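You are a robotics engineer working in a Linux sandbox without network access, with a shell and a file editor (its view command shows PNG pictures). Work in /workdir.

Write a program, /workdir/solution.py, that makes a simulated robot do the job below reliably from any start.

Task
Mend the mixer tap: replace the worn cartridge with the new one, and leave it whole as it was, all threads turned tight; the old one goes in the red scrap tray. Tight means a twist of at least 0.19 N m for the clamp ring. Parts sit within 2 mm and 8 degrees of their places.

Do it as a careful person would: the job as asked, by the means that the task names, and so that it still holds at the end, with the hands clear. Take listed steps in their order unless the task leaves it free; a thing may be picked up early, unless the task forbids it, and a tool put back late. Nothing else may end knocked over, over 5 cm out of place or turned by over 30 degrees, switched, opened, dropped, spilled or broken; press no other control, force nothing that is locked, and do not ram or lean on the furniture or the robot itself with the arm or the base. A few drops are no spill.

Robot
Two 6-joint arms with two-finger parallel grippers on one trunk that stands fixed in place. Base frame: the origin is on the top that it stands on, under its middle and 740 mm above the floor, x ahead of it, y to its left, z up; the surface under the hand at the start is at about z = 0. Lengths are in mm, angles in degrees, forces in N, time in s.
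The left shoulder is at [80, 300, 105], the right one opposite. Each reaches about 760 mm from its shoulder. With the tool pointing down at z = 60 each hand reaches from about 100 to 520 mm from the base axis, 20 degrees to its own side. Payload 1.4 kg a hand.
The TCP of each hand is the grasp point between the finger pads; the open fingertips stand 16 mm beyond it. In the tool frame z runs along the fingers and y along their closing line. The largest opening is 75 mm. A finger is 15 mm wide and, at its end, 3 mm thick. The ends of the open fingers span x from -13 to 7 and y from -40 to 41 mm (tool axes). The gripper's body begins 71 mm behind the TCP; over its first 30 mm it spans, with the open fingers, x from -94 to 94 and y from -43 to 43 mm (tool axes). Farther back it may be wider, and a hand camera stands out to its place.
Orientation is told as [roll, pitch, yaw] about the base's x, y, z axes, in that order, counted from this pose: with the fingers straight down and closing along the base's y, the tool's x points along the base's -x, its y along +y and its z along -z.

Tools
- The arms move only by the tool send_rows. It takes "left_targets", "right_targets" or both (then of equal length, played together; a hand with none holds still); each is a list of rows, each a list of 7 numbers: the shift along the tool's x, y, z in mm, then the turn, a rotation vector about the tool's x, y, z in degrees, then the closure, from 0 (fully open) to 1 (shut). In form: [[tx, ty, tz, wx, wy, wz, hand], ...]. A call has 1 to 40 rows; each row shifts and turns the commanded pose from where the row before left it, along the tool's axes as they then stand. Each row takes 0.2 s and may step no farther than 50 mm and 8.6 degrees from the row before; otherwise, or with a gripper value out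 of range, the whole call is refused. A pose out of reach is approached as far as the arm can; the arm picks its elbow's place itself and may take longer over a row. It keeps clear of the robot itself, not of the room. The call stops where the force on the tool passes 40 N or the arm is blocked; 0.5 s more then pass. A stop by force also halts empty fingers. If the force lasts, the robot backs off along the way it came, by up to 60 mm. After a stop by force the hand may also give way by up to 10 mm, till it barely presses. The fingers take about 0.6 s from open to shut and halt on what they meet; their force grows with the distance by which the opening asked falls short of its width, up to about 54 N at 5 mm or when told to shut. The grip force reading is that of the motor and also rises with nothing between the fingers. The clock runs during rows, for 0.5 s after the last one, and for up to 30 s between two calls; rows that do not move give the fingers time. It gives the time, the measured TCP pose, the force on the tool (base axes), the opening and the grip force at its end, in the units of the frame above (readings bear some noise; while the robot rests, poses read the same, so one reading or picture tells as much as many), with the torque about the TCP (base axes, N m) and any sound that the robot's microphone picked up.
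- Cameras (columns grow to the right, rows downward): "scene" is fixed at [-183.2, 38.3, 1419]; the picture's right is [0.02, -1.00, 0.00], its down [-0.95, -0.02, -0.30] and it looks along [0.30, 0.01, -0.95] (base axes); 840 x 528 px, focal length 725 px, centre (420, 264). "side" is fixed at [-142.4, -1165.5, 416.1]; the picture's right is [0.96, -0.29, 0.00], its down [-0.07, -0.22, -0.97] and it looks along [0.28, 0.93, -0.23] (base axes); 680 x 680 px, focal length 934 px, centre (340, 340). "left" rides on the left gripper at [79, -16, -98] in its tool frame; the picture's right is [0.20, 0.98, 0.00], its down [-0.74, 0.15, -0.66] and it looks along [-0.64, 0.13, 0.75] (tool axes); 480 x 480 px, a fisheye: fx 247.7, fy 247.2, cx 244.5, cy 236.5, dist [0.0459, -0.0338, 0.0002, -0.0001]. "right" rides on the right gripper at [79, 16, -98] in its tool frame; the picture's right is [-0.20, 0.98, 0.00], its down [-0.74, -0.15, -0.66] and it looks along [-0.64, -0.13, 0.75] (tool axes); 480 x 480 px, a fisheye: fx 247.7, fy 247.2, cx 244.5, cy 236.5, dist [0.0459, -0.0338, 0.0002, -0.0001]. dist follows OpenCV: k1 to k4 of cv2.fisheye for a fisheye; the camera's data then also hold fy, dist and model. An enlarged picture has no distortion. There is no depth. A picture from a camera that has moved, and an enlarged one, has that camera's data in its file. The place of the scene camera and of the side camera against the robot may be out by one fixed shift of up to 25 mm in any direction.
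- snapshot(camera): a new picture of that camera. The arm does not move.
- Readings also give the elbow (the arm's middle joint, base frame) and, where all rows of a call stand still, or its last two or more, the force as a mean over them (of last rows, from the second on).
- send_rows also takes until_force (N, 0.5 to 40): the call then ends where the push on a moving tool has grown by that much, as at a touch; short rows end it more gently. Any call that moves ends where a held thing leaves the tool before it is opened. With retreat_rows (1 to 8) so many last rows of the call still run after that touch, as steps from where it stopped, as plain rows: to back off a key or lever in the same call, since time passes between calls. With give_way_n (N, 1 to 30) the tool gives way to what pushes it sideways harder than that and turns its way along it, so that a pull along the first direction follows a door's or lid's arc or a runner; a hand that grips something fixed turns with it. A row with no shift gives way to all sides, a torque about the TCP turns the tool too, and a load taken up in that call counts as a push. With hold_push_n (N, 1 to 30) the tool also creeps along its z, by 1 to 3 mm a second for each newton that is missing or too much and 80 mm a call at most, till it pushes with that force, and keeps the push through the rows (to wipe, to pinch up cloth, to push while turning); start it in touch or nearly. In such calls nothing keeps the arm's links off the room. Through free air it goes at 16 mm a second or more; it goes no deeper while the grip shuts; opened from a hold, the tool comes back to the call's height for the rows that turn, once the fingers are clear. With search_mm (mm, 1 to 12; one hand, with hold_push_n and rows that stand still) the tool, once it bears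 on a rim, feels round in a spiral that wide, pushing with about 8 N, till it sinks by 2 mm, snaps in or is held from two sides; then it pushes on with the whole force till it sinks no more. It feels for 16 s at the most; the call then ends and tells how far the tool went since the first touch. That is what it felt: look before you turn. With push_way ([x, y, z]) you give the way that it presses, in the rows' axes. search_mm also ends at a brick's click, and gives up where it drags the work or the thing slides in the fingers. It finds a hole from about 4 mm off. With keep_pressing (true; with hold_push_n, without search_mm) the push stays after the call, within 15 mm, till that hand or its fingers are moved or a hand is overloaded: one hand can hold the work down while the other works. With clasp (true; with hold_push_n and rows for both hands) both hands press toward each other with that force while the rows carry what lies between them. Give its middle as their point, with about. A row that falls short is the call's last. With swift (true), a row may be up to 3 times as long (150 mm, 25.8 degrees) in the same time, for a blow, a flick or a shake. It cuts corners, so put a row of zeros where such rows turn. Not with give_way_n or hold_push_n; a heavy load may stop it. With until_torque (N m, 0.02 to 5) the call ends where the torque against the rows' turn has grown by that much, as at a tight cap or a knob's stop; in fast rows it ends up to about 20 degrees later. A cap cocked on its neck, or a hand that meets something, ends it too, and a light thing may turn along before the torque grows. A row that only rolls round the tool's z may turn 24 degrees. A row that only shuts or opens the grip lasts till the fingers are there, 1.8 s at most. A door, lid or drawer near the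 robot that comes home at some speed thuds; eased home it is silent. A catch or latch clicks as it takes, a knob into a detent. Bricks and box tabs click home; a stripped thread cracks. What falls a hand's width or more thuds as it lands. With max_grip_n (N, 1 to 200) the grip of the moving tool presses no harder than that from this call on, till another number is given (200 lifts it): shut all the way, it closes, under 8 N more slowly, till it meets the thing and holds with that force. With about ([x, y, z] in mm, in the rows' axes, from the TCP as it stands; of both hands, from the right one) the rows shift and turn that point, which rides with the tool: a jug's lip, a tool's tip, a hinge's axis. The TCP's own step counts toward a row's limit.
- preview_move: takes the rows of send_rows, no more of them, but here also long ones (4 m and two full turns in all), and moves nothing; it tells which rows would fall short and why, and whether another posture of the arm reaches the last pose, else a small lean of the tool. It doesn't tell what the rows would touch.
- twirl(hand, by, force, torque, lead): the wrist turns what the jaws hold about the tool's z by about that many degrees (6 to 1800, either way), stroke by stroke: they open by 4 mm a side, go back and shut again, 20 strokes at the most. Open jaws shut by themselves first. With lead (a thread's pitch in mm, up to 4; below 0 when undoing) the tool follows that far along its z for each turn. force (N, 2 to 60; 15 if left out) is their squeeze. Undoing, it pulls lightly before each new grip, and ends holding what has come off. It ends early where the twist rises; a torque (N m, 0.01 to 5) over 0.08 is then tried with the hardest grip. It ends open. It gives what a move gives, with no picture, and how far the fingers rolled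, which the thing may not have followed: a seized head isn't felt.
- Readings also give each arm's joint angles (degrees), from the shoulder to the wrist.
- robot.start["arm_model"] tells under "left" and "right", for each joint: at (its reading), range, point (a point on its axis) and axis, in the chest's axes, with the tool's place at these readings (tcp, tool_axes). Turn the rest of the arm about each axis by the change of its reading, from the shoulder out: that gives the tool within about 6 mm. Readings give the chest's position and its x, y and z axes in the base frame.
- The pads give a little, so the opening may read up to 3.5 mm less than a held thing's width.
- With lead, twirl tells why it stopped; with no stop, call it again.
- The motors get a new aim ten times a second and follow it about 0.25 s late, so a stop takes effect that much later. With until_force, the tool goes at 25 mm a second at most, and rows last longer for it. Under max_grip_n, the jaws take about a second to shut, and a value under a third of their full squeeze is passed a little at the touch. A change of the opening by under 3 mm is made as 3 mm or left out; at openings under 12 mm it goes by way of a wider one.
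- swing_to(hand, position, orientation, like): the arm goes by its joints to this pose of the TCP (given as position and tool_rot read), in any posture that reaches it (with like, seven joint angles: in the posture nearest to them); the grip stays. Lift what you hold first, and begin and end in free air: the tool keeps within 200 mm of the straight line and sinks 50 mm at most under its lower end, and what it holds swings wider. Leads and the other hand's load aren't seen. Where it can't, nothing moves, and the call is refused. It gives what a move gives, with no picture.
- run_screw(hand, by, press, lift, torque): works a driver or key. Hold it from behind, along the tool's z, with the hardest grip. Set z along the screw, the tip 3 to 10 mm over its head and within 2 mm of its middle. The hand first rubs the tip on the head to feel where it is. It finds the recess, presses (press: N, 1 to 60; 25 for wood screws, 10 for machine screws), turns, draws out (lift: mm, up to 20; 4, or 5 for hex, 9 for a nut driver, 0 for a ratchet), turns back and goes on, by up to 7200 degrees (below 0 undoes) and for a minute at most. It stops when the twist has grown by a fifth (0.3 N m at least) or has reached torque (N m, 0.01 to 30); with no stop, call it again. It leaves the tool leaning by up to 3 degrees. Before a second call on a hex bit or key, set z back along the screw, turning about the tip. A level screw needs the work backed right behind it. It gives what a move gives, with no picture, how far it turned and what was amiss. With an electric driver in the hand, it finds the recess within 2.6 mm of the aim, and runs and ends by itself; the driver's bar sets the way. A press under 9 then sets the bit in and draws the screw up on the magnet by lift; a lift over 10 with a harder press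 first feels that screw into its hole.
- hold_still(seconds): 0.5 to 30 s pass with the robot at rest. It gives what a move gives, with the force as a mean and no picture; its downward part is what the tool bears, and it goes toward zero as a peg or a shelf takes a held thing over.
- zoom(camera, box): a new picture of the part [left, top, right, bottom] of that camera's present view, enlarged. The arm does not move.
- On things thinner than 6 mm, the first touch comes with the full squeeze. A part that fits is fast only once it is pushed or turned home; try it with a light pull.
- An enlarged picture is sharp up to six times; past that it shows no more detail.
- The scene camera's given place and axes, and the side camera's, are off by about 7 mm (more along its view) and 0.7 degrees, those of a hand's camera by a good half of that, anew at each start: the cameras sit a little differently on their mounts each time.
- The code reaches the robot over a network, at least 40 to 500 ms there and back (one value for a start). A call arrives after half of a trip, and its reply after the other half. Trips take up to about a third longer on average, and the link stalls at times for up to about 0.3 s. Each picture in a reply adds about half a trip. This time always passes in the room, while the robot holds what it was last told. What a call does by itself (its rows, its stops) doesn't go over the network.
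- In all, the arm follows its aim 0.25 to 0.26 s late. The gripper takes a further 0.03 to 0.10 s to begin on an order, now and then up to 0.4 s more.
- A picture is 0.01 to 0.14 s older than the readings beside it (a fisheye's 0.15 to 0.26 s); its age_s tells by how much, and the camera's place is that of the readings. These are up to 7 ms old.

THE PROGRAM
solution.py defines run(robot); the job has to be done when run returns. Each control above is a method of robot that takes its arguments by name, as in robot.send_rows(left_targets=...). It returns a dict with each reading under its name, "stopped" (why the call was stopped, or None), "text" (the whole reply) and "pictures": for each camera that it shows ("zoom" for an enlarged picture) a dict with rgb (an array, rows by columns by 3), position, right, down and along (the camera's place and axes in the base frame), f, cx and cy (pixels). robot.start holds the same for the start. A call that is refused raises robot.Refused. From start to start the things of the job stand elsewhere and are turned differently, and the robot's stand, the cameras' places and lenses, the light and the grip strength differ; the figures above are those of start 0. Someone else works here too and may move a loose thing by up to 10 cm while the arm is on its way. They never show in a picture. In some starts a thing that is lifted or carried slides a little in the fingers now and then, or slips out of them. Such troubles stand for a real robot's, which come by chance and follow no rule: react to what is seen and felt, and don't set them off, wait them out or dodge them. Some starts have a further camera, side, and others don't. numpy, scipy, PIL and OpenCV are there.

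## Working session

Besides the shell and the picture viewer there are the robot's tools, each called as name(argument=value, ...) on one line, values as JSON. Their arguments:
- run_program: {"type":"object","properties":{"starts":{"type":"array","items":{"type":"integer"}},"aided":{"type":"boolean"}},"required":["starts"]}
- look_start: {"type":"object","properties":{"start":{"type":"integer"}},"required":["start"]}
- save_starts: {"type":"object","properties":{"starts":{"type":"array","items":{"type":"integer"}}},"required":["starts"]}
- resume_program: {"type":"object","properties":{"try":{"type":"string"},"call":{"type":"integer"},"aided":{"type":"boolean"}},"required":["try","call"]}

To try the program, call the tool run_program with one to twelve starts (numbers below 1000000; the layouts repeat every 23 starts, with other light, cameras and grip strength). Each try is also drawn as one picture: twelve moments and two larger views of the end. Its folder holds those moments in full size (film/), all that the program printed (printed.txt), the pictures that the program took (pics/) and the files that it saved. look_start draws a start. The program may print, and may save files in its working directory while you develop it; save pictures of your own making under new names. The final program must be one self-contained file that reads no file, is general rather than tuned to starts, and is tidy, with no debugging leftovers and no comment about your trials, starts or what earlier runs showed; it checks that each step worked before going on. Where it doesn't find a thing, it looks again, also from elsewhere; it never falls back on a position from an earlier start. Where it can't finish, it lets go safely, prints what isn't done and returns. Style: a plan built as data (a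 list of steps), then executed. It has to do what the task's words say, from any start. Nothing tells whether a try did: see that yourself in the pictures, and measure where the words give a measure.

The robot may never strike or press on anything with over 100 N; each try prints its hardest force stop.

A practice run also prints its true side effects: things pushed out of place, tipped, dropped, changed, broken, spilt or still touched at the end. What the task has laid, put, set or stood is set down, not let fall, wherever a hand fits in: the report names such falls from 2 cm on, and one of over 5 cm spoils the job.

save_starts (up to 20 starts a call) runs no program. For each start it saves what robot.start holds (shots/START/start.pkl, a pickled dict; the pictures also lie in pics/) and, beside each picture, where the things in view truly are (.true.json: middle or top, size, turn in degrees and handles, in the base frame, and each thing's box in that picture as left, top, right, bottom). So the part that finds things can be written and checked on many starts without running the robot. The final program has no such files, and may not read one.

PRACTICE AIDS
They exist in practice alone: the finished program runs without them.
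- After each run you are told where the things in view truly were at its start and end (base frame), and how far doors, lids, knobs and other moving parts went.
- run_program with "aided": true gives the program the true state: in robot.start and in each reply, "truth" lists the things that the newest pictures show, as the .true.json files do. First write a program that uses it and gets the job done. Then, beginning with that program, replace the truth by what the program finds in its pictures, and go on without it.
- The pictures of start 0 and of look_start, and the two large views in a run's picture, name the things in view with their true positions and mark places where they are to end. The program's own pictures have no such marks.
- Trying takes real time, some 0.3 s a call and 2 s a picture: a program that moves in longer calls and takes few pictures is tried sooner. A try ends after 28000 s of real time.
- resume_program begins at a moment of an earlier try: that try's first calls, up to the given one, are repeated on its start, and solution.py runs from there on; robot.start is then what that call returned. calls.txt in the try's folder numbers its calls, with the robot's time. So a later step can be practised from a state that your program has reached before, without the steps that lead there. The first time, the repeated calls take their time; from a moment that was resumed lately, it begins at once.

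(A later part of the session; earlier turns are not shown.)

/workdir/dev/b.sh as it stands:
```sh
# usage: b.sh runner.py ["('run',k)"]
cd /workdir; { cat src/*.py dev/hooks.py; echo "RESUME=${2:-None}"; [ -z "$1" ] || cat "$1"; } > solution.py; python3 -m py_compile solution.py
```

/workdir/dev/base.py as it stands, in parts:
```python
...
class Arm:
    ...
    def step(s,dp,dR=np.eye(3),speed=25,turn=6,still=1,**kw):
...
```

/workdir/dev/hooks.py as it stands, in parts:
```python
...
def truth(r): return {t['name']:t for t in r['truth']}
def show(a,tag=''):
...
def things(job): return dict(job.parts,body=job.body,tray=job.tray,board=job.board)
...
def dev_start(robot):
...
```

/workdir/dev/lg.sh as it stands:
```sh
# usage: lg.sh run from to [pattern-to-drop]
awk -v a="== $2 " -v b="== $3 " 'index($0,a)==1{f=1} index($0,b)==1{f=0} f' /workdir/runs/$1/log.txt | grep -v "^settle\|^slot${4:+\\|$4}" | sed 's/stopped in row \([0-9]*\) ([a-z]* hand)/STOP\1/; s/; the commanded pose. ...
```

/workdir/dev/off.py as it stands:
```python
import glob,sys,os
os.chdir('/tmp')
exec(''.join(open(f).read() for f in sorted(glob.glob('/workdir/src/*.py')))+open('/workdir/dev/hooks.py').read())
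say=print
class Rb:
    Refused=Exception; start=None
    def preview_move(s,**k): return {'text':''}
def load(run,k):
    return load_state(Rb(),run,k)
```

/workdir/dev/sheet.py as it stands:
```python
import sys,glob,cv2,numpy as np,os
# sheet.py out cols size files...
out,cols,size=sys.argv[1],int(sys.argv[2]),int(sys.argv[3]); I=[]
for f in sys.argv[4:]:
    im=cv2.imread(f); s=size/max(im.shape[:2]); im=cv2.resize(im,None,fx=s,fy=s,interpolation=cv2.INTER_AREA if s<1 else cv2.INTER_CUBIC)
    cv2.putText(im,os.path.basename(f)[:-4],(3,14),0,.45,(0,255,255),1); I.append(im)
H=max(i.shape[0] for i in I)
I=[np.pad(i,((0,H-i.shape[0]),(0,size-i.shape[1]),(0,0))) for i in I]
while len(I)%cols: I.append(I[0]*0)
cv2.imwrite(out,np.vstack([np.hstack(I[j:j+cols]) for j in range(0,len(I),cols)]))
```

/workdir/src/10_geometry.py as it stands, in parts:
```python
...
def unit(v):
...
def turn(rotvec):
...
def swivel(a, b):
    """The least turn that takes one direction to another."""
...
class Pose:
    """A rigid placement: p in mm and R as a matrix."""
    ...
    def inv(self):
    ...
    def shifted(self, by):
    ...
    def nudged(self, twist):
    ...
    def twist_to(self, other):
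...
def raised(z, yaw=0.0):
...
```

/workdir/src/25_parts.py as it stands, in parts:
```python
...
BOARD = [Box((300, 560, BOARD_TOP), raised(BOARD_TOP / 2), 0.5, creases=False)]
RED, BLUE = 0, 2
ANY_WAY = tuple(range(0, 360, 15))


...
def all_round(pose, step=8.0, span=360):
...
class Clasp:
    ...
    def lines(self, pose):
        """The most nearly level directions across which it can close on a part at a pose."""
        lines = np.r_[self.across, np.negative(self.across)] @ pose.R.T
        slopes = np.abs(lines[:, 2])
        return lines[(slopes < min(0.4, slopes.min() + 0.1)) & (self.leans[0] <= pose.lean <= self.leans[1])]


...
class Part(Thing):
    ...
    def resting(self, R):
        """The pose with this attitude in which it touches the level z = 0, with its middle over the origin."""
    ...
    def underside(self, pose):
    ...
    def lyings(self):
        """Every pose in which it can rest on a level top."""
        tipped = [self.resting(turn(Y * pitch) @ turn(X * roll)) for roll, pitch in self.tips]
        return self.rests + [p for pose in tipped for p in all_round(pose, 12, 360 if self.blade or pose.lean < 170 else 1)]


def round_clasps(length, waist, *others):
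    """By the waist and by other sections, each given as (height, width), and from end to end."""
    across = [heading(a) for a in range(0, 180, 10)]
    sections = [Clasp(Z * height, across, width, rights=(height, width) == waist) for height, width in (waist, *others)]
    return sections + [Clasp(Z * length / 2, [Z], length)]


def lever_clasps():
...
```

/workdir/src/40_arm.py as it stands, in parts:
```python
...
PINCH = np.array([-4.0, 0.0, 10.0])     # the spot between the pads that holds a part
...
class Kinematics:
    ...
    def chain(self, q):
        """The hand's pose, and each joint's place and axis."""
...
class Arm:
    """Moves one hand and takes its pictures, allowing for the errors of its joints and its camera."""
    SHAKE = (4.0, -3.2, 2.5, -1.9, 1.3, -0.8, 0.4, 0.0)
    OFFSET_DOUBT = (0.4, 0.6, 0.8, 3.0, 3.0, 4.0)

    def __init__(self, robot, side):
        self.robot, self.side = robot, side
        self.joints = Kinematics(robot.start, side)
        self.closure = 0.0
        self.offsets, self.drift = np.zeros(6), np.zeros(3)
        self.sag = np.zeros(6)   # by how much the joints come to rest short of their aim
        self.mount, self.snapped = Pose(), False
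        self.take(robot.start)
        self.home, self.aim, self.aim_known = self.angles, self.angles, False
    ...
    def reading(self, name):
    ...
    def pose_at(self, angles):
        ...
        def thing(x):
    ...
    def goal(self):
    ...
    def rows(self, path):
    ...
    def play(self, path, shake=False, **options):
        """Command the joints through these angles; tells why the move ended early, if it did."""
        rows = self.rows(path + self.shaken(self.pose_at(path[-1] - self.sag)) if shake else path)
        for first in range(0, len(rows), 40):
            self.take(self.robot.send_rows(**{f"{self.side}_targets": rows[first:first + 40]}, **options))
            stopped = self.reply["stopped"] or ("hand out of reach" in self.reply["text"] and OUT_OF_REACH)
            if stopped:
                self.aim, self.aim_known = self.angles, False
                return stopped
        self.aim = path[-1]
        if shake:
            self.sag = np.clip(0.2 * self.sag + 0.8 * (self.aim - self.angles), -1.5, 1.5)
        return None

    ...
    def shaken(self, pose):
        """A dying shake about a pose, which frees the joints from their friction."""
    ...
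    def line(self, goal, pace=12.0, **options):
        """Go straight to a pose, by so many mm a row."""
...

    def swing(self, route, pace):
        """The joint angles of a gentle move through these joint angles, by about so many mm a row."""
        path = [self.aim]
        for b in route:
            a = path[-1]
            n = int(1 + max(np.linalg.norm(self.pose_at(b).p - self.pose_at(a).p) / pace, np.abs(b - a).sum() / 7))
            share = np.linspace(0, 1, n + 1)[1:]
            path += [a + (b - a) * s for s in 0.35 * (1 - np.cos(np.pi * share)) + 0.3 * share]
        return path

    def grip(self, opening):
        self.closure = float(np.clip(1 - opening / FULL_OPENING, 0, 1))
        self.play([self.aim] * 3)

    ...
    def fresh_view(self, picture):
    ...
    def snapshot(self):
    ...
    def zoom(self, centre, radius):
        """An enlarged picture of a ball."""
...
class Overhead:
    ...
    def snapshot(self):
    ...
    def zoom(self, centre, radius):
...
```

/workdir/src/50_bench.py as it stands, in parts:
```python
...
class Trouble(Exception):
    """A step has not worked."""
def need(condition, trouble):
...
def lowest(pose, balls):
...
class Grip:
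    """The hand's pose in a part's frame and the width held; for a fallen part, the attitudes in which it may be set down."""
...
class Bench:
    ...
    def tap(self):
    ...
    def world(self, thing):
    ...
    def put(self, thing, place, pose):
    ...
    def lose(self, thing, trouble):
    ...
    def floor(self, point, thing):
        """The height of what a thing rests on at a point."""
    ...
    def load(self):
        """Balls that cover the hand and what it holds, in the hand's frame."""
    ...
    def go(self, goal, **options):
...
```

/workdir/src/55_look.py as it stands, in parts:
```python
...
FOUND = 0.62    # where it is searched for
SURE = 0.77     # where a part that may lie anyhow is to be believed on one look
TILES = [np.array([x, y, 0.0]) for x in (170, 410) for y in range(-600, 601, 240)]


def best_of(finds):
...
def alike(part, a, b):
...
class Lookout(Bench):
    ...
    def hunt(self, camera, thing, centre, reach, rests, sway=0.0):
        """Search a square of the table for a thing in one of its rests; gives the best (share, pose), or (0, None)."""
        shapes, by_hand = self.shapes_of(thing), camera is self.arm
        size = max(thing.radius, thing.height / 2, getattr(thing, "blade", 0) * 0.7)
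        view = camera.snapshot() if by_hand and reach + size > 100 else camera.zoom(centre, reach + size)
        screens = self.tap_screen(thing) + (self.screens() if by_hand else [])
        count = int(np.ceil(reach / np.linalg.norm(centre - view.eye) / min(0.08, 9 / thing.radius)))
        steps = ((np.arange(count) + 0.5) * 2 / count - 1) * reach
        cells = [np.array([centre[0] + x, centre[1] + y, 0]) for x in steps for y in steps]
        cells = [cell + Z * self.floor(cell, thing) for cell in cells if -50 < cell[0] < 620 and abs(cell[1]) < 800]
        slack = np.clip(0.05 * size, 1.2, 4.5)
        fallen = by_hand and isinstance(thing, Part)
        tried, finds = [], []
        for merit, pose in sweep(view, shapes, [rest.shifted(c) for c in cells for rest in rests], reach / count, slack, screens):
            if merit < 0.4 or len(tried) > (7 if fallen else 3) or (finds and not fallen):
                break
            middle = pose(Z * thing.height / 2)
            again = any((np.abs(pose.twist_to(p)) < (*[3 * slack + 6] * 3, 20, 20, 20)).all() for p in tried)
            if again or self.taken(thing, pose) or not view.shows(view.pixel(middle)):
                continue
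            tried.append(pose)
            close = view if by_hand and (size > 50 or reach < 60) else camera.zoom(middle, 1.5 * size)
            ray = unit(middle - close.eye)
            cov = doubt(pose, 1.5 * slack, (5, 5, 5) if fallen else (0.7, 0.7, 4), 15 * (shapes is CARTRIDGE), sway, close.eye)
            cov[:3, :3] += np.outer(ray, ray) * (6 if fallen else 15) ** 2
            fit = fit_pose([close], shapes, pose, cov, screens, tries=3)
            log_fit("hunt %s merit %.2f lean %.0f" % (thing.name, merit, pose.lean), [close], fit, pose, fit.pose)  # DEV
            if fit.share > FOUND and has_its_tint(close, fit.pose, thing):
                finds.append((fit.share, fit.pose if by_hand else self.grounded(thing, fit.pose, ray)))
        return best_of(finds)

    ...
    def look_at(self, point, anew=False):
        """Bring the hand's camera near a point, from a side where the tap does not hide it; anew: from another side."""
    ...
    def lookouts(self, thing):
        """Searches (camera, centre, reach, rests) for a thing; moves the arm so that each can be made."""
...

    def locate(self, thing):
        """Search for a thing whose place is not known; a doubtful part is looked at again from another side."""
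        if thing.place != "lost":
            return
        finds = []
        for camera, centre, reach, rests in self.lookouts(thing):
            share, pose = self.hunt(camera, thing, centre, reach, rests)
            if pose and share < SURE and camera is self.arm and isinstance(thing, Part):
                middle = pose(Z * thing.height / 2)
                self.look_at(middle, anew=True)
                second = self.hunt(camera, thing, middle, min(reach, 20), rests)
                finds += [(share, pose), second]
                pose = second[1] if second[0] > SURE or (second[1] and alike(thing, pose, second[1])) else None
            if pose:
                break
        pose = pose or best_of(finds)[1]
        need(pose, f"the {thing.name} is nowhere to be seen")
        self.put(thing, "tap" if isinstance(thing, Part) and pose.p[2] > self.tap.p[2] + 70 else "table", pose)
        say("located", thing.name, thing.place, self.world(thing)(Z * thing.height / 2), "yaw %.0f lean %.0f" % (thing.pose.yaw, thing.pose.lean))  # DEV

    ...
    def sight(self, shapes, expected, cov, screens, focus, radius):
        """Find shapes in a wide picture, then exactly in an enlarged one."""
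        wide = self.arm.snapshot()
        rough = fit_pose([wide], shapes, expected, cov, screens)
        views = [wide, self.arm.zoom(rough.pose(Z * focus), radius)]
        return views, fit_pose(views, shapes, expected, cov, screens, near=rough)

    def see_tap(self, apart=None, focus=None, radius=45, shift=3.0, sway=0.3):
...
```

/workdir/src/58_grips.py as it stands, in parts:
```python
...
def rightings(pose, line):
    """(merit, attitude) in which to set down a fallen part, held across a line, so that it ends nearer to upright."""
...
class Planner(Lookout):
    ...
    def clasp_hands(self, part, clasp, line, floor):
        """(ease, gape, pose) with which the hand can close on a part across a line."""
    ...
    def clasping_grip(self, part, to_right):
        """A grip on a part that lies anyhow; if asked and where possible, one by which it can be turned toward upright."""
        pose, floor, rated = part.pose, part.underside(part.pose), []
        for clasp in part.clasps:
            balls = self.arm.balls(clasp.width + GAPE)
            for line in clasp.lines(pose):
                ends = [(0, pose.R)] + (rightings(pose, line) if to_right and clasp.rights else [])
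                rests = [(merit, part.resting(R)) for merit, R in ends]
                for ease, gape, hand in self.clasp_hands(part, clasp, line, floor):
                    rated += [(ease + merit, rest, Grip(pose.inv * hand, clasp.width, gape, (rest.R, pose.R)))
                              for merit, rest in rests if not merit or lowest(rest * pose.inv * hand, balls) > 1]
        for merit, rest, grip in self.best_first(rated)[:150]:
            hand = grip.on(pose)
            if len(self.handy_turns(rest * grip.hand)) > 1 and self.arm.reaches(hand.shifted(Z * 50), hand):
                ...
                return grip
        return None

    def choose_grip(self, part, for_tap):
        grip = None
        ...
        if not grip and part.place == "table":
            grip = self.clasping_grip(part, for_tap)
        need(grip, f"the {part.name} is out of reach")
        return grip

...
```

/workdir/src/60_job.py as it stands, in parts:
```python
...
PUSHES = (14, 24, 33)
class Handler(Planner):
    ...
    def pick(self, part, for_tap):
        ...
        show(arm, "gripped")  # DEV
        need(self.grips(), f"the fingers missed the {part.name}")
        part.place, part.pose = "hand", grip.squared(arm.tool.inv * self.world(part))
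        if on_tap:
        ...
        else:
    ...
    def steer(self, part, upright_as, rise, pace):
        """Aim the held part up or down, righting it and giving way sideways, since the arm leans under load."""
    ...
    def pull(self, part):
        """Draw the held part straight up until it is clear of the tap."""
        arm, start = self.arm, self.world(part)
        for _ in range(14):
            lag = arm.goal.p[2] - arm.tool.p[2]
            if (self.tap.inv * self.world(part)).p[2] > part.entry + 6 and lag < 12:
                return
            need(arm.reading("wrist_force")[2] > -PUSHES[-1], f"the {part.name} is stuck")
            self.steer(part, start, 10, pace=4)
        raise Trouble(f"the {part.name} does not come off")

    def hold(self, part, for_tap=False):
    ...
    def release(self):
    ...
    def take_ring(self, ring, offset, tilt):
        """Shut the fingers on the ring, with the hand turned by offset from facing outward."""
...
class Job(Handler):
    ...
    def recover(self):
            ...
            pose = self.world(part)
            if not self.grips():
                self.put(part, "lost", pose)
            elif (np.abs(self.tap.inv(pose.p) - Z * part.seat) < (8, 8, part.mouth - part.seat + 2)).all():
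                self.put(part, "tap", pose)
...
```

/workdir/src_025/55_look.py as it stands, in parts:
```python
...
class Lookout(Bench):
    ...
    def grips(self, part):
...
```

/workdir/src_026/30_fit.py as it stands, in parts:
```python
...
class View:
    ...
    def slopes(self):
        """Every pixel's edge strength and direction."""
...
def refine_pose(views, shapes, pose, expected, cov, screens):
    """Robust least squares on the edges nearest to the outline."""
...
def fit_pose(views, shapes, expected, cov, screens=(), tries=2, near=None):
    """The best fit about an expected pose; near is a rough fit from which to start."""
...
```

View /workdir/v/a.jpg

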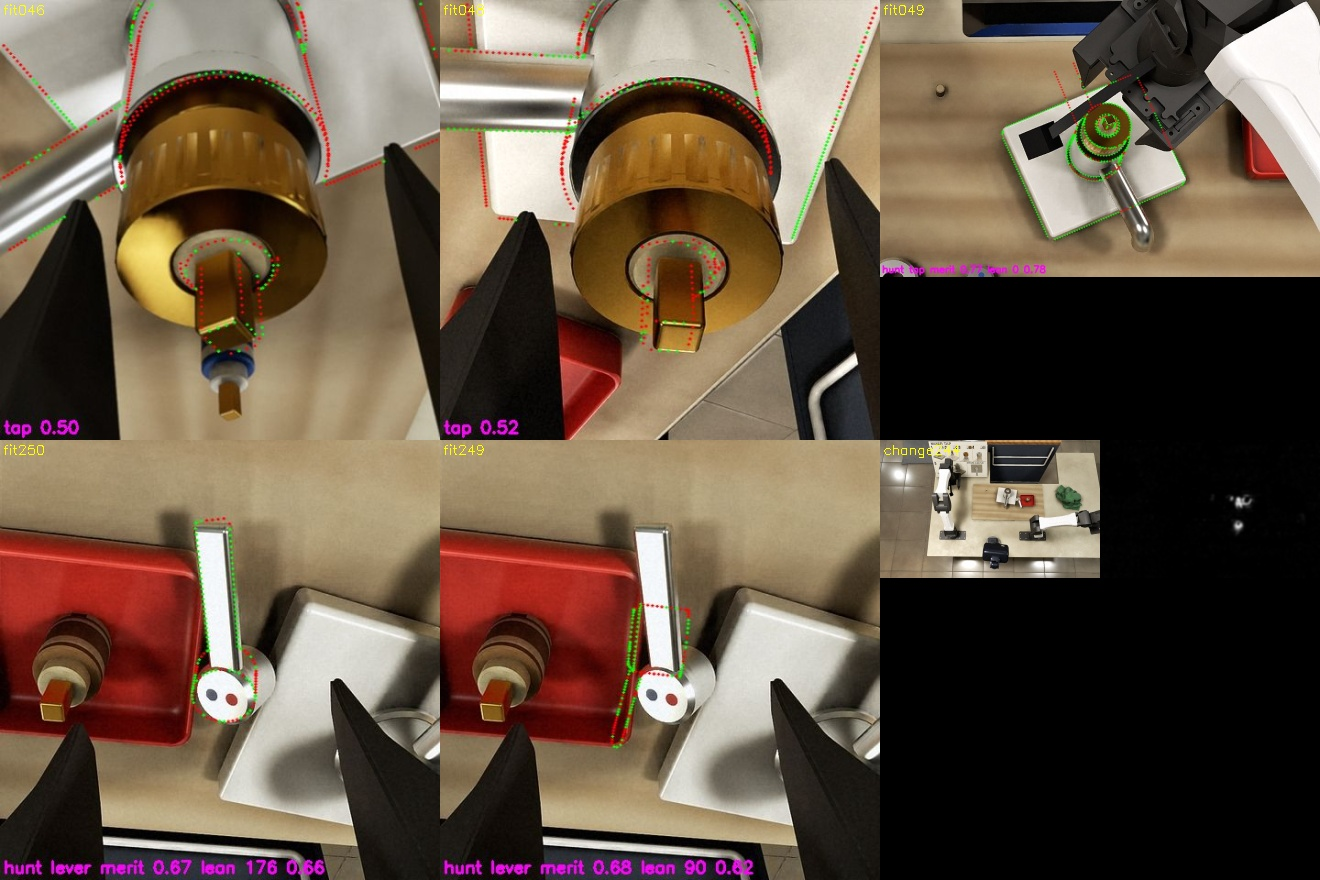

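```bash
cd /workdir && cat > dev/pulls.py <<'EOF'
import re,sys,glob
for d in sorted(sum([glob.glob('runs/%s_*'%p) for p in sys.argv[1:]],[])):
    try: L=open(d+'/log.txt').read()
    except: continue
    out=[]
    for sec in re.split(r'^== ',L,flags=re.M)[1:]:
        k=int(sec.split()[0])
        F=[float(m.split()[2]) for m in re.findall(r'^steer.*? F \[([^\]]*)\]',sec,flags=re.M)]
        lag=[int(m) for m in re.findall(r'^steer.*? lag (-?\d+)',sec,flags=re.M)]
        if F: out.append('%d:%.0f/%d'%(k,min(F) if k<8 else max(F),max(lag) if k<8 else min(lag)))
    T=re.findall(r'TRUE \d+ mixer tap body \[([^\]]*)\]',L)
    a,b=[[float(x) for x in t.split()] for t in (T[0],T[-1])] if T else ([0]*5,)*2
    print(d[5:],*out,'tap moved %.0f'%((a[0]-b[0])**2+(a[1]-b[1])**2)**.5)
EOF
python3 dev/pulls.py 029 026; for s in 1 2 3 5 11 13 16 19; do echo $s $(sh dev/lg.sh 025_start$s 7 8 | grep "^lifted\|^pull" | grep -o "F \[[^]]*\]" | tr '\n' ' '); done
cat > dev/e17.py <<'EOF'
def run(robot):
    job,first=dev_start(robot); arm=job.arm; ring=job.parts['ring']
    job.take_ring(ring,0,16); job.put(ring,'hand',job.world(ring)); start=job.world(ring)
    for k in range(9):
        job.steer(ring,start,7,pace=4)
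        r=robot.zoom(camera='scene',box=[300,100,600,330]); t=truth(r).get('mixer tap body',{})
        print('lag %.0f'%(arm.goal.p[2]-arm.tool.p[2]),'z %.1f'%arm.tool.p[2],arm.reading('wrist_force'),t.get('centre'),t.get('tilt'))
        if t and t['centre'][2]>70: break
    print(robot.hold_still(seconds=1)[arm.side+'_wrist_force'])
    for k in range(9): job.steer(ring,start,-6,pace=3)
    job.release()
EOF
sh dev/b.sh dev/e17.py "('029_start1',5)"
```

```text
026_start0 3:-8/10 5:-3/3 tap moved 0
026_start11 3:-6/9 5:-3/4 tap moved 0
026_start14 3:-6/9 5:-3/4 tap moved 0
026_start3 3:-14/19 5:-2/5 tap moved 0
026_start5 3:-7/10 5:-8/10 tap moved 0
026_start7 3:-7/10 5:-8/10 tap moved 0
029_start0 3:-6/10 4:-2/3 6:-3/3 7:-9/14 8:14/-29 9:7/-13 11:14/-31 tap moved 0
029_start1 3:-7/10 4:-3/4 6:-3/6 7:-17/39 8:17/-27 9:9/-14 11:10/-18 12:14/-31 tap moved 22
029_start14 3:-8/10 4:-3/5 6:-3/8 7:-10/21 8:14/-23 9:8/-11 11:15/-25 12:16/-32 tap moved 4
029_start16 3:-12/19 4:-2/6 6:-3/8 7:-16/42 8:15/-28 9:8/-14 11:13/-33 12:16/-36 tap moved 13
029_start19 3:-8/10 4:-3/3 6:-3/9 7:-14/29 8:16/-27 9:7/-17 11:12/-29 tap moved 0
029_start3 3:-14/19 4:-8/9 6:-3/6 7:-16/30 8:19/-26 9:7/-10 11:16/-22 12:12/-20 tap moved 8
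1 F [0.1 -0.9 -16.2]
2 F [0.7 0. -1.1]
3 F [0.8 -0.3 -1. ]
5 F [-0.1 0.3 -14.8]
11 F [-1.4 -0.4 -2.2]
13 F [1.2 -0.4 -0.6]
16
19 F [1. 0.1 -1. ]
```

resume_program(try="029_start1", call=100, aided=true)

```text
start 1: the program ran to its end; ended at 279 s after 42 calls; force stops 0; side effects: none; picture: runs/030_start1/film.png
truly, at the start (base frame, mm): mixer tap body middle [288.0, -99.0, 58.0], turned -113.0 degrees; new cartridge middle [250.0, -369.0, 38.0], turned 150.0 degrees; dome cover middle [313.0, -110.0, 113.0], turned -113.0 degrees; tap lever middle [288.0, -99.0, 146.0], turned -113.0 degrees; scrap top [332.0, -273.0, 12.0], turned 170.0 degrees; red scrap tray middle [332.0, -273.0, 22.0], turned 170.0 degrees; mixer tap board middle [337.0, -162.0, 12.0], turned -90.0 degrees; mixer tap leaflet middle [613.0, 204.0, 133.0], turned -92.0 degrees; green t-shirt middle [361.0, -652.0, 32.0], its own corners (two of the hem, then the upper outer ends) [[365.0, -731.0, 1.0], [357.0, -659.0, 1.0], [459.0, -603.0, 1.0], [284.0, -707.0, 1.0]], the middle of its top edge [383.0, -568.0, 5.0], 20% lying open
truly, at the end (base frame, mm): mixer tap body middle [265.0, -119.0, 58.0], turned -110.0 degrees; new cartridge middle [250.0, -369.0, 38.0], turned 150.0 degrees; clamp ring middle [291.0, -128.0, 111.0], turned -110.0 degrees; dome cover middle [234.0, 46.0, 25.0], turned -101.0 degrees; tap lever middle [220.0, -225.0, 23.0], turned -49.0 degrees; worn cartridge middle [291.0, -128.0, 116.0], turned -110.0 degrees; scrap top [332.0, -273.0, 12.0], turned 170.0 degrees; mixer tap board middle [337.0, -162.0, 12.0], turned -90.0 degrees; red scrap tray middle [332.0, -273.0, 22.0], turned 170.0 degrees; mixer tap leaflet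 middle [613.0, 204.0, 133.0], turned -92.0 degrees
lag 7 z 121.4 [-2.5 -1.  -6.7] [288.0, -99.0, 58.0] 0
lag 13 z 121.5 [ 0.7 -0.1 -9.1] [288.0, -99.0, 58.0] 0
lag 20 z 121.7 [ -1.4   0.9 -14.5] [288.0, -99.0, 58.0] 0
lag 26 z 122.5 [  2.    2.1 -14.9] [288.0, -99.0, 58.0] 0
lag 33 z 123.0 [  1.    1.3 -18.8] [287.0, -100.0, 58.0] 0
lag 39 z 123.5 [  1.7   1.9 -18.4] [284.0, -102.0, 58.0] 0
lag 45 z 124.2 [  2.8   2.7 -20.2] [280.0, -106.0, 58.0] 0
lag 45 z 131.8 [  0.6   0.1 -21.7] [273.0, -114.0, 66.0] 0
lag 44 z 139.3 [  3.    2.1 -20.7] [272.0, -114.0, 73.0] 2
[3.0, 1.7, -20.6]
```

```bash
cd /workdir && cat > dev/e18.py <<'EOF'
def run(robot):
    job,first=dev_start(robot); arm=job.arm; ring=job.parts['ring']; rec=[]
    job.take_ring(ring,0,16); job.put(ring,'hand',job.world(ring)); start=arm.goal
    rng=np.random.default_rng(0)
    for k in range(40):
        z=[-45,-20,0,15,-30][k%5]
        tw=np.r_[rng.normal(0,5,2),z,rng.normal(0,2.5,3)]*(1 if z<0 else .4); tw[2]=z
        arm.line(start.nudged(tw),pace=8)
        rec.append((arm.aim,arm.angles,arm.reading('wrist_force'),arm.reading('wrist_torque'),arm.joints.chain(arm.angles)[1:],arm.reading('position')))
    arm.line(start); job.release(); pickle.dump(rec,open('rec.pkl','wb'))
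EOF
sh dev/b.sh dev/e18.py "('029_start1',5)"
```

```text
(no output)
```

resume_program(try="029_start1", call=100)

```text
start 1: the program ran to its end; ended at 314 s after 55 calls; force stops 0; side effects: none; picture: runs/031_start1/film.png
truly, at the start (base frame, mm): mixer tap body middle [288.0, -99.0, 58.0], turned -113.0 degrees; new cartridge middle [250.0, -369.0, 38.0], turned 150.0 degrees; dome cover middle [313.0, -110.0, 113.0], turned -113.0 degrees; tap lever middle [288.0, -99.0, 146.0], turned -113.0 degrees; scrap top [332.0, -273.0, 12.0], turned 170.0 degrees; red scrap tray middle [332.0, -273.0, 22.0], turned 170.0 degrees; mixer tap board middle [337.0, -162.0, 12.0], turned -90.0 degrees; mixer tap leaflet middle [613.0, 204.0, 133.0], turned -92.0 degrees; green t-shirt middle [361.0, -652.0, 32.0], its own corners (two of the hem, then the upper outer ends) [[365.0, -731.0, 1.0], [357.0, -659.0, 1.0], [459.0, -603.0, 1.0], [284.0, -707.0, 1.0]], the middle of its top edge [383.0, -568.0, 5.0], 20% lying open
truly, at the end (base frame, mm): mixer tap body middle [289.0, -99.0, 58.0], turned -113.0 degrees; new cartridge middle [250.0, -368.0, 38.0], turned 150.0 degrees; clamp ring middle [314.0, -109.0, 111.0], turned -109.0 degrees; dome cover middle [235.0, 46.0, 25.0], turned -101.0 degrees; tap lever middle [220.0, -224.0, 23.0], turned -49.0 degrees; worn cartridge middle [314.0, -109.0, 116.0], turned -113.0 degrees; scrap top [332.0, -273.0, 12.0], turned 170.0 degrees; mixer tap board middle [337.0, -162.0, 12.0], turned -90.0 degrees; red scrap tray middle [332.0, -273.0, 22.0], turned 170.0 degrees; mixer tap leaflet middle [613.0, 204.0, 133.0], turned -92.0 degrees
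```

```bash
cd /workdir && python3 - <<'EOF'
import pickle,numpy as np,glob
np.set_printoptions(precision=2,suppress=True,linewidth=160)
rec=pickle.load(open(sorted(glob.glob('runs/*/rec.pkl'))[-1],'rb'))
D=[];T=[]
for aim,q,F,M,(pts,ax),p in rec:
    tau=np.einsum('ij,ij->i',ax,np.cross((p-pts)/1000,F)+M); T.append(tau); D.append(np.radians(q-aim))
D,T=np.array(D),np.array(T); K=[]
for j in range(6):
    k,c=np.polyfit(D[:,j],T[:,j],1); K.append(k); print(j,'K %.1f c %.2f res %.3f range %.2f'%(k,c,np.std(T[:,j]-k*D[:,j]-c),np.ptp(T[:,j])))
J=np.r_[np.cross(ax,(p-pts)/1000).T,ax.T]; C=J@np.diag(1/np.array(K))@J.T
print(C[:3,2]*1000,np.degrees(C[3:,2]),p)
EOF
```

```text
0 K 60.5 c 0.14 res 0.255 range 2.37
1 K 85.2 c 0.14 res 0.773 range 10.40
2 K 66.0 c -0.52 res 0.562 range 8.61
3 K 0.0 c 0.30 res 0.316 range 1.64
4 K 5.5 c -0.09 res 0.139 range 0.87
5 K 8.8 c 0.02 res 0.062 range 0.92
[1340.24  958.24  247.55] [ 227.55 -318.22    0.01] [ 311.9 -109.5  115.2]
```

```bash
cd /workdir && python3 - <<'EOF'
import pickle,numpy as np,glob
np.set_printoptions(precision=2,suppress=True,linewidth=160)
rec=pickle.load(open(sorted(glob.glob('runs/*/rec.pkl'))[-1],'rb'))
for aim,q,F,M,(pts,ax),p in rec[:15]:
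    tau=np.einsum('ij,ij->i',ax,np.cross((p-pts)/1000,F)+M); print(q-aim,tau,F)
print(pts,ax,p)
EOF
```

```text
[ 0.37 -4.47 -3.85  4.78  0.3   0.19] [ 0.44 -6.88 -5.36  0.45 -0.2   0.22] [-6.1 -2.1 23.4]
[-0.48 -2.83 -0.88  2.26 -0.54 -1.94] [-0.54 -3.07 -1.55  0.91  0.12 -0.26] [-3.3 -5.6 10. ]
[-0.65 -0.86  1.27 -1.54 -1.34  0.69] [-0.51 -0.21  0.31  0.3  -0.19  0.22] [-0.9 -2.1  0. ]
[ 0.12  0.96  2.4  -2.59  0.82  2.46] [-0.21  2.67  2.94  0.44  0.13  0.27] [-1.5 -0.8 -9.9]
[-0.9  -2.88 -2.96  4.05  0.11  2.26] [-0.99 -5.07 -4.37  0.13 -0.01  0.27] [ 0.  -3.  17.9]
[-0.17 -4.41 -3.93  4.32 -1.62  1.73] [-0.04 -6.68 -5.24  0.48 -0.52  0.3 ] [-4.6 -3.2 23. ]
[ 0.12 -2.45 -0.95 -0.04  1.08  1.59] [-0.07 -2.3  -0.99  0.66 -0.04  0.25] [-4.2 -2.5  6.7]
[ 0.32 -0.22  0.66 -0.77  0.82  2.4 ] [ 0.3  -0.36  0.45  0.48 -0.06  0.34] [-3.6 -0.2  0.2]
[ 0.03  0.92  2.61 -2.58  1.44  0.61] [-0.12  1.85  2.14  0.34  0.21  0.11] [-1.3 -0.8 -7.1]
[ 0.49 -3.04 -2.62  3.51  3.78  1.48] [ 0.44 -4.58 -3.8   0.13  0.36  0.21] [-3.3  0.6 15.7]
[ 0.82 -4.38 -3.84  3.95 -0.82 -1.46] [ 0.66 -6.76 -5.36  0.35 -0.04 -0.24] [-5.  -1.9 22.9]
[-0.5  -0.97 -2.45  3.2  -1.55 -1.06] [-0.31 -2.66 -2.56 -0.17 -0.12 -0.12] [ 0.6 -1.5  9.5]
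[ 0.32 -0.1   1.04 -1.66  0.55  1.02] [ 0.46  0.21  0.4  -0.04 -0.05  0.13] [-1.7  1.1 -1.7]
[-0.05  1.75  1.95 -1.73  0.16 -1.9 ] [ 0.33  2.18  2.81  0.67  0.17 -0.37] [-2.5 -1.8 -8.4]
[-0.23 -2.44 -2.95  3.69  0.98  2.24] [-0.14 -4.29 -3.96 -0.07 -0.07  0.45] [-1.7 -0.2 15.5]
[[  60.   -299.9    64.2 ]
 [  76.22 -288.2   105.1 ]
 [  73.02 -290.58  369.15]
 [ 277.7  -143.7   356.85]
 [ 329.58 -106.58  302.36]
 [ 308.89 -118.85  255.19]] [[ 0.    0.    1.  ]
 [-0.58  0.81  0.  ]
 [-0.58  0.81  0.  ]
 [-0.58  0.81  0.  ]
 [-0.76 -0.54 -0.36]
 [ 0.26  0.26 -0.93]] [ 310.1 -109.   117.3]
```

```bash
cd /workdir
python3 - <<'EOF'
def sub(path, pairs):
    s=open(path).read()
    for a,b in pairs:
        assert s.count(a)==1,(path,a,s.count(a))
        s=s.replace(a,b)
    open(path,'w').write(s)
sub('/workdir/src/25_parts.py',[
("lines[(slopes < min(0.4, slopes.min() + 0.1)) &","lines[(slopes < min(0.4 if self.rights else 0.65, slopes.min() + 0.1)) &"),
('''360 if self.blade or pose.lean < 170 else 1)]
''','''360 if self.blade or pose.lean < 170 else 1)]

    def leanings(self):
        """Poses in which it may be caught on or between other things."""
        tips = [(0, pitch) for pitch in range(15, 180, 15)]
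        if self.blade:
            tips = [(roll, pitch) for roll in range(0, 360, 24) for pitch in range(-40, 41, 20)]
        tipped = [self.resting(turn(Y * pitch) @ turn(X * roll)).shifted(Z * 7) for roll, pitch in tips]
        return [p for pose in tipped for p in all_round(pose, 15)]
'''),
])
sub('/workdir/src/40_arm.py',[
("rows = self.rows(path + self.shaken(self.pose_at(path[-1] - self.sag)) if shake else path)","rows = self.rows(path + (self.shaken(self.pose_at(path[-1] - self.sag)) if shake else path[-1:]))"),
("        self.play([self.aim] * 3)","        self.play([self.aim] * 2)"),
('''    OFFSET_DOUBT = (0.4, 0.6, 0.8, 3.0, 3.0, 4.0)
''','''    OFFSET_DOUBT = (0.4, 0.6, 0.8, 3.0, 3.0, 4.0)
    SOFTNESS = (1, 1, 1, 8, 8, 8)   # of the joints, relative to each other
'''),
('''    def swing(self, route, pace):''','''    def strain(self, by):
        """Aim a held hand higher by so many mm, in the way that the soft joints turn into a force straight up."""
        tool, points, axes = self.joints.chain(self.angles + self.offsets)
        levers = np.cross(axes, tool(PINCH) - points)[:, 2]
        give = levers * self.SOFTNESS
        return self.play([self.aim + np.degrees(give / (levers @ give)) * by * share for share in (0.33, 0.67, 1)])

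    def swing(self, route, pace):'''),
])
sub('/workdir/src/55_look.py',[
('''        count = int(np.ceil(reach / np.linalg.norm(centre - view.eye) / min(0.08, 9 / thing.radius)))
''','''        cell = min(0.08, 9 / thing.radius) * max(1, len(rests) / 1000)   # as an angle from the camera
        count = int(np.ceil(reach / np.linalg.norm(centre - view.eye) / cell))
'''),
('''        cells = [cell + Z * self.floor(cell, thing) for cell in cells if -50 < cell[0] < 620 and abs(cell[1]) < 800]
''','''        cells = [c + Z * self.floor(c, thing) for c in cells if -50 < c[0] < 620 and abs(c[1]) < 800]
'''),
("(5, 5, 5) if fallen else (0.7, 0.7, 4)","6 if fallen else (0.7, 0.7, 4)"),
("(6 if fallen else 15) ** 2","(8 if fallen else 15) ** 2"),
('''            fit = fit_pose([close], shapes, pose, cov, screens, tries=3)
''','''            fit = fit_pose([close], shapes, pose, cov, screens, tries=3)
            if thing is self.body:
                about = fit.pose * raised(0, 180)
                fit = max(fit, refine_pose([close], shapes, about, about, cov, screens), key=lambda f: f.share + f.shares[SPOUT])
'''),
('''    def locate(self, thing):
        """Search for a thing whose place is not known; a doubtful part is looked at again from another side."""
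        if thing.place != "lost":
            return
        finds = []
        for camera, centre, reach, rests in self.lookouts(thing):
            share, pose = self.hunt(camera, thing, centre, reach, rests)
            if pose and share < SURE and camera is self.arm and isinstance(thing, Part):
                middle = pose(Z * thing.height / 2)
                self.look_at(middle, anew=True)
                second = self.hunt(camera, thing, middle, min(reach, 20), rests)
                finds += [(share, pose), second]
                pose = second[1] if second[0] > SURE or (second[1] and alike(thing, pose, second[1])) else None
            if pose:
                break
        pose = pose or best_of(finds)[1]
''','''    def hunt_part(self, part, centre, reach, rests):
        """Search with the hand's camera for a part that lies flat or, in a small square, leans anyhow."""
        find = self.hunt(self.arm, part, centre, reach, rests)
        if find[0] < CLEAR and reach < 60:
            find = best_of([find, self.hunt(self.arm, part, centre, reach, part.leanings())])
        return find

    def locate(self, thing):
        """Search for a thing whose place is not known; a doubtful part is looked at again from another side."""
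        if thing.place != "lost":
            return
        finds, pose = [], None
        for camera, centre, reach, rests in self.lookouts(thing):
            if camera is self.overhead or not isinstance(thing, Part):
                pose = self.hunt(camera, thing, centre, reach, rests)[1]
            else:
                share, pose = self.hunt_part(thing, centre, reach, rests)
                if pose and share < SURE:
                    middle = pose(Z * thing.height / 2)
                    self.look_at(middle, anew=True)
                    second = self.hunt_part(thing, middle, min(reach, 20), rests)
                    finds += [(share, pose), second]
                    pose = second[1] if second[0] > SURE or (second[1] and alike(thing, pose, second[1])) else None
            if pose:
                break
        pose = pose or best_of(finds)[1]
'''),
('''SURE = 0.77     # where a part that may lie anyhow is to be believed on one look
''','''SURE = 0.77     # where a part that may lie anyhow is to be believed on one look
CLEAR = 0.82    # where no other way of lying need be tried
'''),
('''        """Find shapes in a wide picture, then exactly in an enlarged one."""
        wide = self.arm.snapshot()
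        rough = fit_pose([wide], shapes, expected, cov, screens)
        views = [wide, self.arm.zoom(rough.pose(Z * focus), radius)]
        return views, fit_pose(views, shapes, expected, cov, screens, near=rough)
''','''        """Find shapes in a wide picture, then exactly in an enlarged one; looks again if they hardly show."""
        for doubt_factor in (1, 4):
            wide = self.arm.snapshot()
            rough = fit_pose([wide], shapes, expected, cov * doubt_factor, screens)
            views = [wide, self.arm.zoom(rough.pose(Z * focus), radius)]
            fit = fit_pose(views, shapes, expected, cov * doubt_factor, screens, near=rough)
            if fit.share > 0.66:
                break
        return views, fit
'''),
])
sub('/workdir/src/25_parts.py',[("RED, BLUE = 0, 2\n","RED, BLUE = 0, 2\nSPOUT = 2   # its place among the body's shapes\n")])
sub('/workdir/src/58_grips.py',[('''        need(grip, f"the {part.name} is out of reach")
''','''        if not grip:
            self.lose(part, f"the {part.name} is out of reach")
''')])
sub('/workdir/src/60_job.py',[
('''        need(self.grips(), f"the fingers missed the {part.name}")
        part.place''','''        if not self.grips():
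            self.lose(part, f"the fingers missed the {part.name}")
        part.place'''),
('''        arm, start = self.arm, self.world(part)
        for _ in range(14):
            lag = arm.goal.p[2] - arm.tool.p[2]
            if (self.tap.inv * self.world(part)).p[2] > part.entry + 6 and lag < 12:
                return
            need(arm.reading("wrist_force")[2] > -PUSHES[-1], f"the {part.name} is stuck")
            self.steer(part, start, 10, pace=4)
        raise Trouble(f"the {part.name} does not come off")
''','''        arm, start, slack = self.arm, self.world(part), self.arm.goal
        for _ in range(16):
            lag, clear = arm.goal.p[2] - arm.tool.p[2], self.tap.inv(self.world(part).p)[2] - part.entry
            if clear > 6 and lag < 12:
                return
            if (clear > 14 and lag > 25) or arm.reading("wrist_force")[2] < -PUSHES[-1]:
                break
            if lag > 12:
                stopped = arm.strain(8)
                show(arm, "steer strain %s %s lag %.0f" % ((self.tap.inv * self.world(part)).p, self.world(part).twist_to(start)[3:], arm.goal.p[2] - arm.tool.p[2]))  # DEV
                need(not stopped, stopped)
            else:
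                self.steer(part, start, 8, pace=4)
        self.go(slack, pace=4)
        raise Trouble(f"the {part.name} does not come off")
'''),
])
EOF
ls runs/029_start0/pics | tail -3; grep -n "^66[0-9]\|^67[0-9]" runs/029_start0/calls.txt | cut -c1-90 | head -20
```

```text
833_zoom.png
834_zoom.json
834_zoom.png
660:660 1448.6 s zoom
661:661 1453.2 s send_rows
662:662 1455.0 s send_rows
663:663 1456.0 s swing_to
664:664 1457.7 s send_rows
665:665 1459.4 s send_rows
666:666 1464.3 s send_rows
667:667 1464.7 s zoom
668:668 1475.4 s send_rows
669:669 1482.9 s send_rows
670:670 1483.3 s snapshot
671:671 1491.3 s send_rows
672:672 1491.6 s zoom
673:673 1502.7 s send_rows
674:674 1503.0 s zoom
675:675 1513.2 s send_rows
676:676 1513.5 s zoom
677:677 1527.3 s send_rows
678:678 1527.6 s zoom
679:679 1541.8 s send_rows
```

```bash
cd /workdir && cat > dev/t24.py <<'EOF'
# offline leaning hunt on saved pictures: run state part x y  [picture numbers]
exec(open('/workdir/dev/off.py').read())
import json
from PIL import Image
run,state,name=sys.argv[1:4]; j=load(run,state); p=j.parts[name]; c=np.array([float(sys.argv[4]),float(sys.argv[5]),28.])
def pic(n):
    f=glob.glob(f'/workdir/runs/{run}/pics/{int(n):03d}_*.png')[0]; d=json.load(open(f[:-3]+'json')); d['rgb']=np.array(Image.open(f).convert('RGB')); return d
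for n in sys.argv[6:]:
    P=pic(n); j.arm.width=75; j.arm.zoom=lambda *a: j.arm.fresh_view(P); t=time.time()
    s,pose=j.hunt(j.arm,p,c,40,p.leanings()); print(n,s,pose and (pose(Z*p.height/2),pose.yaw,pose.lean),time.time()-t)
EOF
cat runs/029_start0/pics/672_zoom.json | head -c 400; ls runs/029_start0/pics | sed -n '/^6[67]/p' | tr '\n' ' '
```

```text
664_zoom.json 664_zoom.png 668_zoom.json 668_zoom.png 676_zoom.json 676_zoom.png cat: runs/029_start0/pics/672_zoom.json: No such file or directory
```

```bash
cd /workdir && ls runs/029_start0/pics | sed -n '/^[67].*png/p' | tr '\n' ' ' | cut -c1-700; echo; awk '$4=="zoom"||$4=="snapshot"' runs/029_start0/calls.txt | awk '$1>655 && $1<690{printf "%s:%s ",$1,$4}'; cat runs/029_start0/pics/676_zoom.json | tr -d ' \n' | cut -c1-400
```

```text
600_zoom.png 607_zoom.png 615_zoom.png 617_zoom.png 622_right.png 623_zoom.png 626_right.png 627_zoom.png 634_zoom.png 638_zoom.png 648_zoom.png 653_right.png 654_zoom.png 657_right.png 658_zoom.png 664_zoom.png 668_zoom.png 676_zoom.png 680_right.png 681_zoom.png 685_right.png 686_zoom.png 690_zoom.png 694_zoom.png 703_zoom.png 707_right.png 708_zoom.png 711_right.png 712_zoom.png 718_zoom.png 725_zoom.png 728_scene.png 730_zoom.png 732_zoom.png 734_zoom.png 736_zoom.png 738_zoom.png 741_zoom.png 744_right.png 745_zoom.png 746_zoom.png 747_zoom.png 748_zoom.png 749_zoom.png 750_zoom.png 751_zoom.png 752_zoom.png 754_right.png 755_zoom.png 756_zoom.png 757_zoom.png 758_zoom.png 759_zoom.png 

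660:zoom 667:zoom 670:snapshot 672:zoom 674:zoom 676:zoom 678:zoom 680:zoom 683:zoom 685:snapshot 686:zoom 687:zoom 688:zoom 689:zoom {"position":[174.6,-59.4,207.6],"right":[-0.6756,0.737,0.0193],"down":[0.5258,0.4631,0.7135],"along":[0.5169,0.4922,-0.7004],"f":497.4,"cx":198.2,"cy":339.9,"age_s":0.187}
```

```bash
cd /workdir && python3 dev/t24.py 029_start0 12_2 lever 342 -203 730 732 2>&1 | cut -c1-130; mv /tmp/fit00[1-9].jpg /tmp/fit01*.jpg v/ 2>/dev/null
```

```text
  #1 hunt lever merit 0.71 lean 59 0.00 n 1 moved [ 0.  0.  0.  0. -0.  0.]
  #2 hunt lever merit 0.70 lean 59 0.00 n 0 moved [0. 0. 0. 0. 0. 0.]
  #3 hunt lever merit 0.69 lean 113 0.50 n 145 moved [ 1.   0.9 -1.1  1.4  2.2 -4.3]
  #4 hunt lever merit 0.68 lean 113 0.34 n 103 moved [-0.3  0.1  0.4  0.5 -0.3 -0.2]
  #5 hunt lever merit 0.68 lean 59 0.57 n 105 moved [ 2.  -1.  -2.3  1.2 -3.4  2.9]
  #6 hunt lever merit 0.67 lean 76 0.00 n 0 moved [0. 0. 0. 0. 0. 0.]
  #7 hunt lever merit 0.67 lean 73 0.50 n 5 moved [ 1.8 -1.1  0.6  1.7 -0.3  0.5]
  #8 hunt lever merit 0.66 lean 20 0.21 n 29 moved [ 1.4  0.9 -1.3 -0.7  1.1  0.2]
730 0.0 None 21.227299690246582
  #9 hunt lever merit 0.76 lean 31 0.92 n 57 moved [-1.6 -0.5  1.   1.4 -0.3  3.1]
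  #10 hunt lever merit 0.73 lean 20 0.71 n 51 moved [-3.5  2.   2.4 -0.5 -0.4  6.4]
  #11 hunt lever merit 0.73 lean 113 0.54 n 73 moved [-0.9  2.9 -0.  -7.5 -3.7  3.4]
  #12 hunt lever merit 0.73 lean 31 0.38 n 55 moved [-1.2  0.1 -0.5  1.6  0.1  1.6]
  #13 hunt lever merit 0.72 lean 51 0.76 n 89 moved [ 0.6  3.1 -5.5 -4.4 -0.3  3.1]
  #14 hunt lever merit 0.71 lean 20 0.49 n 30 moved [-4.9  8.2 -5.  -0.8 -4.4 -5.7]
  #15 hunt lever merit 0.70 lean 51 0.60 n 126 moved [ 1.9 -0.7 -0.7 -4.4 -0.9  2.3]
  #16 hunt lever merit 0.70 lean 24 0.71 n 40 moved [-0.4  2.  -5.6  2.4 -2.4  9.9]
732 0.9193548387096774 (array([ 339.8, -196.6,   34.7]), -177.3945219266207, 32.21161803917652) 21.40631866455078
```

```bash
cd /workdir && python3 dev/sheet.py v/a.jpg 4 330 v/fit003.jpg v/fit005.jpg v/fit008.jpg v/fit009.jpg && rm v/fit0*
```

```text
(no output)
```

View /workdir/v/a.jpg

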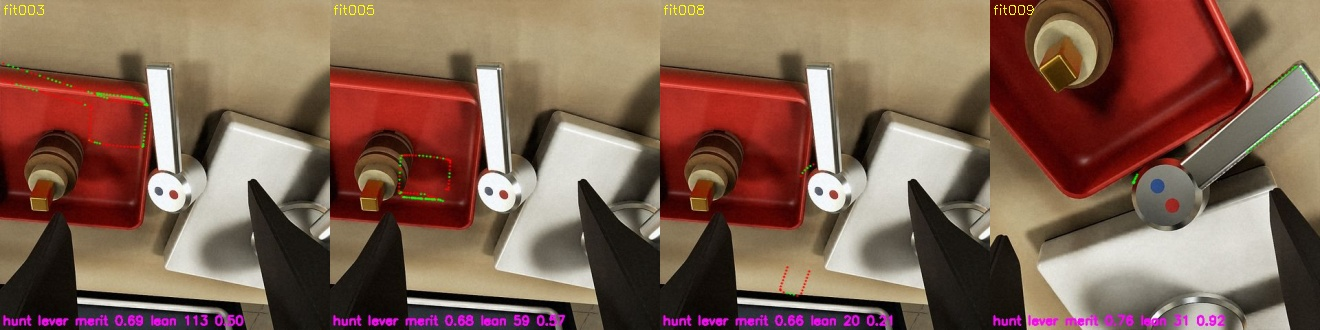

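```bash
cd /workdir && sed -i "s/p=j.parts\[name\]; c=/p=j.parts[name]; p.place='lost'; c=/" dev/t24.py && python3 dev/t24.py 029_start0 12_2 lever 342 -203 730 732 2>&1 | cut -c1-130; rm /tmp/fit0*
```

```text
  #1 hunt lever merit 0.79 lean 24 0.93 n 197 moved [ 0.2  2.2  3.5  7.8 -3.7 -5. ]
  #2 hunt lever merit 0.73 lean 96 0.56 n 156 moved [ 0.5  0.1 -0.6 -2.   1.5 -0.5]
  #3 hunt lever merit 0.73 lean 24 0.70 n 209 moved [-0.   2.1  4.   7.8 -4.3 -3.3]
  #4 hunt lever merit 0.69 lean 95 0.54 n 160 moved [-1.8  0.2 -3.9  0.1  0.7  5.2]
  #5 hunt lever merit 0.69 lean 48 0.93 n 197 moved [  1.4  -4.4  -1.5 -15.3  -8.8  -6.1]
  #6 hunt lever merit 0.69 lean 96 0.60 n 147 moved [4.6 2.4 0.2 5.2 5.9 5.5]
  #7 hunt lever merit 0.68 lean 128 0.57 n 126 moved [ 1.5  0.4 -1.2  0.4 -0.1  0.3]
  #8 hunt lever merit 0.68 lean 76 0.47 n 137 moved [-2.6 -0.5  4.3 -2.2  1.6  0.2]
730 0.9257425742574258 (array([ 338.8, -195.7,   35.7]), -170.35933406609928, 31.249064618177375) 23.136619806289673
  #9 hunt lever merit 0.82 lean 31 0.77 n 240 moved [-2.8  2.5  1.4  7.6  5.5  7.1]
  #10 hunt lever merit 0.80 lean 24 0.88 n 261 moved [-0.8  0.6  3.8  7.1 -5.4 10.7]
  #11 hunt lever merit 0.77 lean 51 0.84 n 235 moved [ -3.8  -5.9  -3.2 -14.4   8.6   2.8]
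  #12 hunt lever merit 0.76 lean 24 0.62 n 271 moved [ 0.3  0.4  2.9  5.2 -5.7  6.2]
  #13 hunt lever merit 0.76 lean 51 0.48 n 247 moved [-1.1 -4.2 -1.2 -8.2  3.9 -5.3]
  #14 hunt lever merit 0.74 lean 128 0.61 n 114 moved [-0.7 -2.5  4.   7.2  1.9 -3.5]
  #15 hunt lever merit 0.74 lean 120 0.55 n 188 moved [ 1.   2.6 -9.  -2.5 -1.3  0.4]
  #16 hunt lever merit 0.74 lean 59 0.57 n 273 moved [  2.4   6.3 -18.8  -9.5   7.6  -0.9]
732 0.8759398496240601 (array([ 337.9, -196.4,   36. ]), -169.66394728064324, 31.078783881696726) 25.465827226638794
```

```bash
cd /workdir && cat >> dev/t24.py <<'EOF'
j.put(p,'table',pose); print('floor',p.underside(pose))
for c in p.clasps:
    for l in c.lines(pose): print(c.point,c.width,l,[(round(e),g) for e,g,h in j.clasp_hands(p,c,l,p.underside(pose))])
j.choose_grip(p,True)
EOF
python3 dev/t24.py 029_start0 12_2 lever 342 -203 730 2>&1 | grep -v "#" | cut -c1-200; rm /tmp/fit0*
```

```text
730 0.9257425742574258 (array([ 338.8, -195.7,   35.7]), -170.35933406609928, 31.249064618177375) 24.78239417076111
floor 16.83122685821659
[33.   0.  22.6] 14 [ 0.2 -0.8 -0.5] []
[33.   0.  22.6] 14 [-0.2  0.8  0.5] [(0, 22.0), (5, 22.0), (9, 22.0), (9, 22.0), (10, 22.0), (11, 22.0), (11, 22.0), (11, 22.0), (10, 22.0), (10, 22.0), (9, 22.0), (9, 22.0), (8, 22.0), (7, 22.0)]
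[50.  0. 25.] 14 [ 0.2 -0.8 -0.5] []
[50.  0. 25.] 14 [-0.2  0.8  0.5] [(1, 22.0), (6, 22.0), (6, 22.0), (6, 22.0), (5, 22.0), (4, 22.0), (4, 22.0), (2, 22.0), (0, 22.0), (0, 22.0)]
clasp lever merit 10.9 w 14+22 lean 31 -> 31 hand 12 -> 12 of 24
```

```bash
cd /workdir && python3 - <<'EOF'
s=open('/workdir/src/58_grips.py').read()
a=s.index('                ends = [(0, pose.R)]'); b=s.index('        for merit, rest, grip in self.best_first')
s=s[:a]+'''                level = unit(line * (1, 1, 0))
                squared = Pose(pose(clasp.point), swivel(line, level) @ pose.R) * Pose(-clasp.point)
                ends = [(0, squared.R)] + (rightings(squared, level) if to_right and clasp.rights else [])
                rests = [(merit, part.resting(R)) for merit, R in ends]
                for ease, gape, hand in self.clasp_hands(part, clasp, line, floor):
                    held = squared.inv * hand
                    rated += [(ease + merit, rest, Grip(held, clasp.width, gape, (rest.R, squared.R)))
                              for merit, rest in rests if lowest(rest * held, balls) > 0]
'''+s[b:]
open('/workdir/src/58_grips.py','w').write(s)
EOF
python3 dev/t24.py 029_start0 12_2 lever 342 -203 730 2>&1 | tail -1; rm /tmp/fit0*; sh dev/b.sh ""
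```

```text
clasp lever merit 10.9 w 14+22 lean 31 -> 6 hand 12 -> 12 of 22
```

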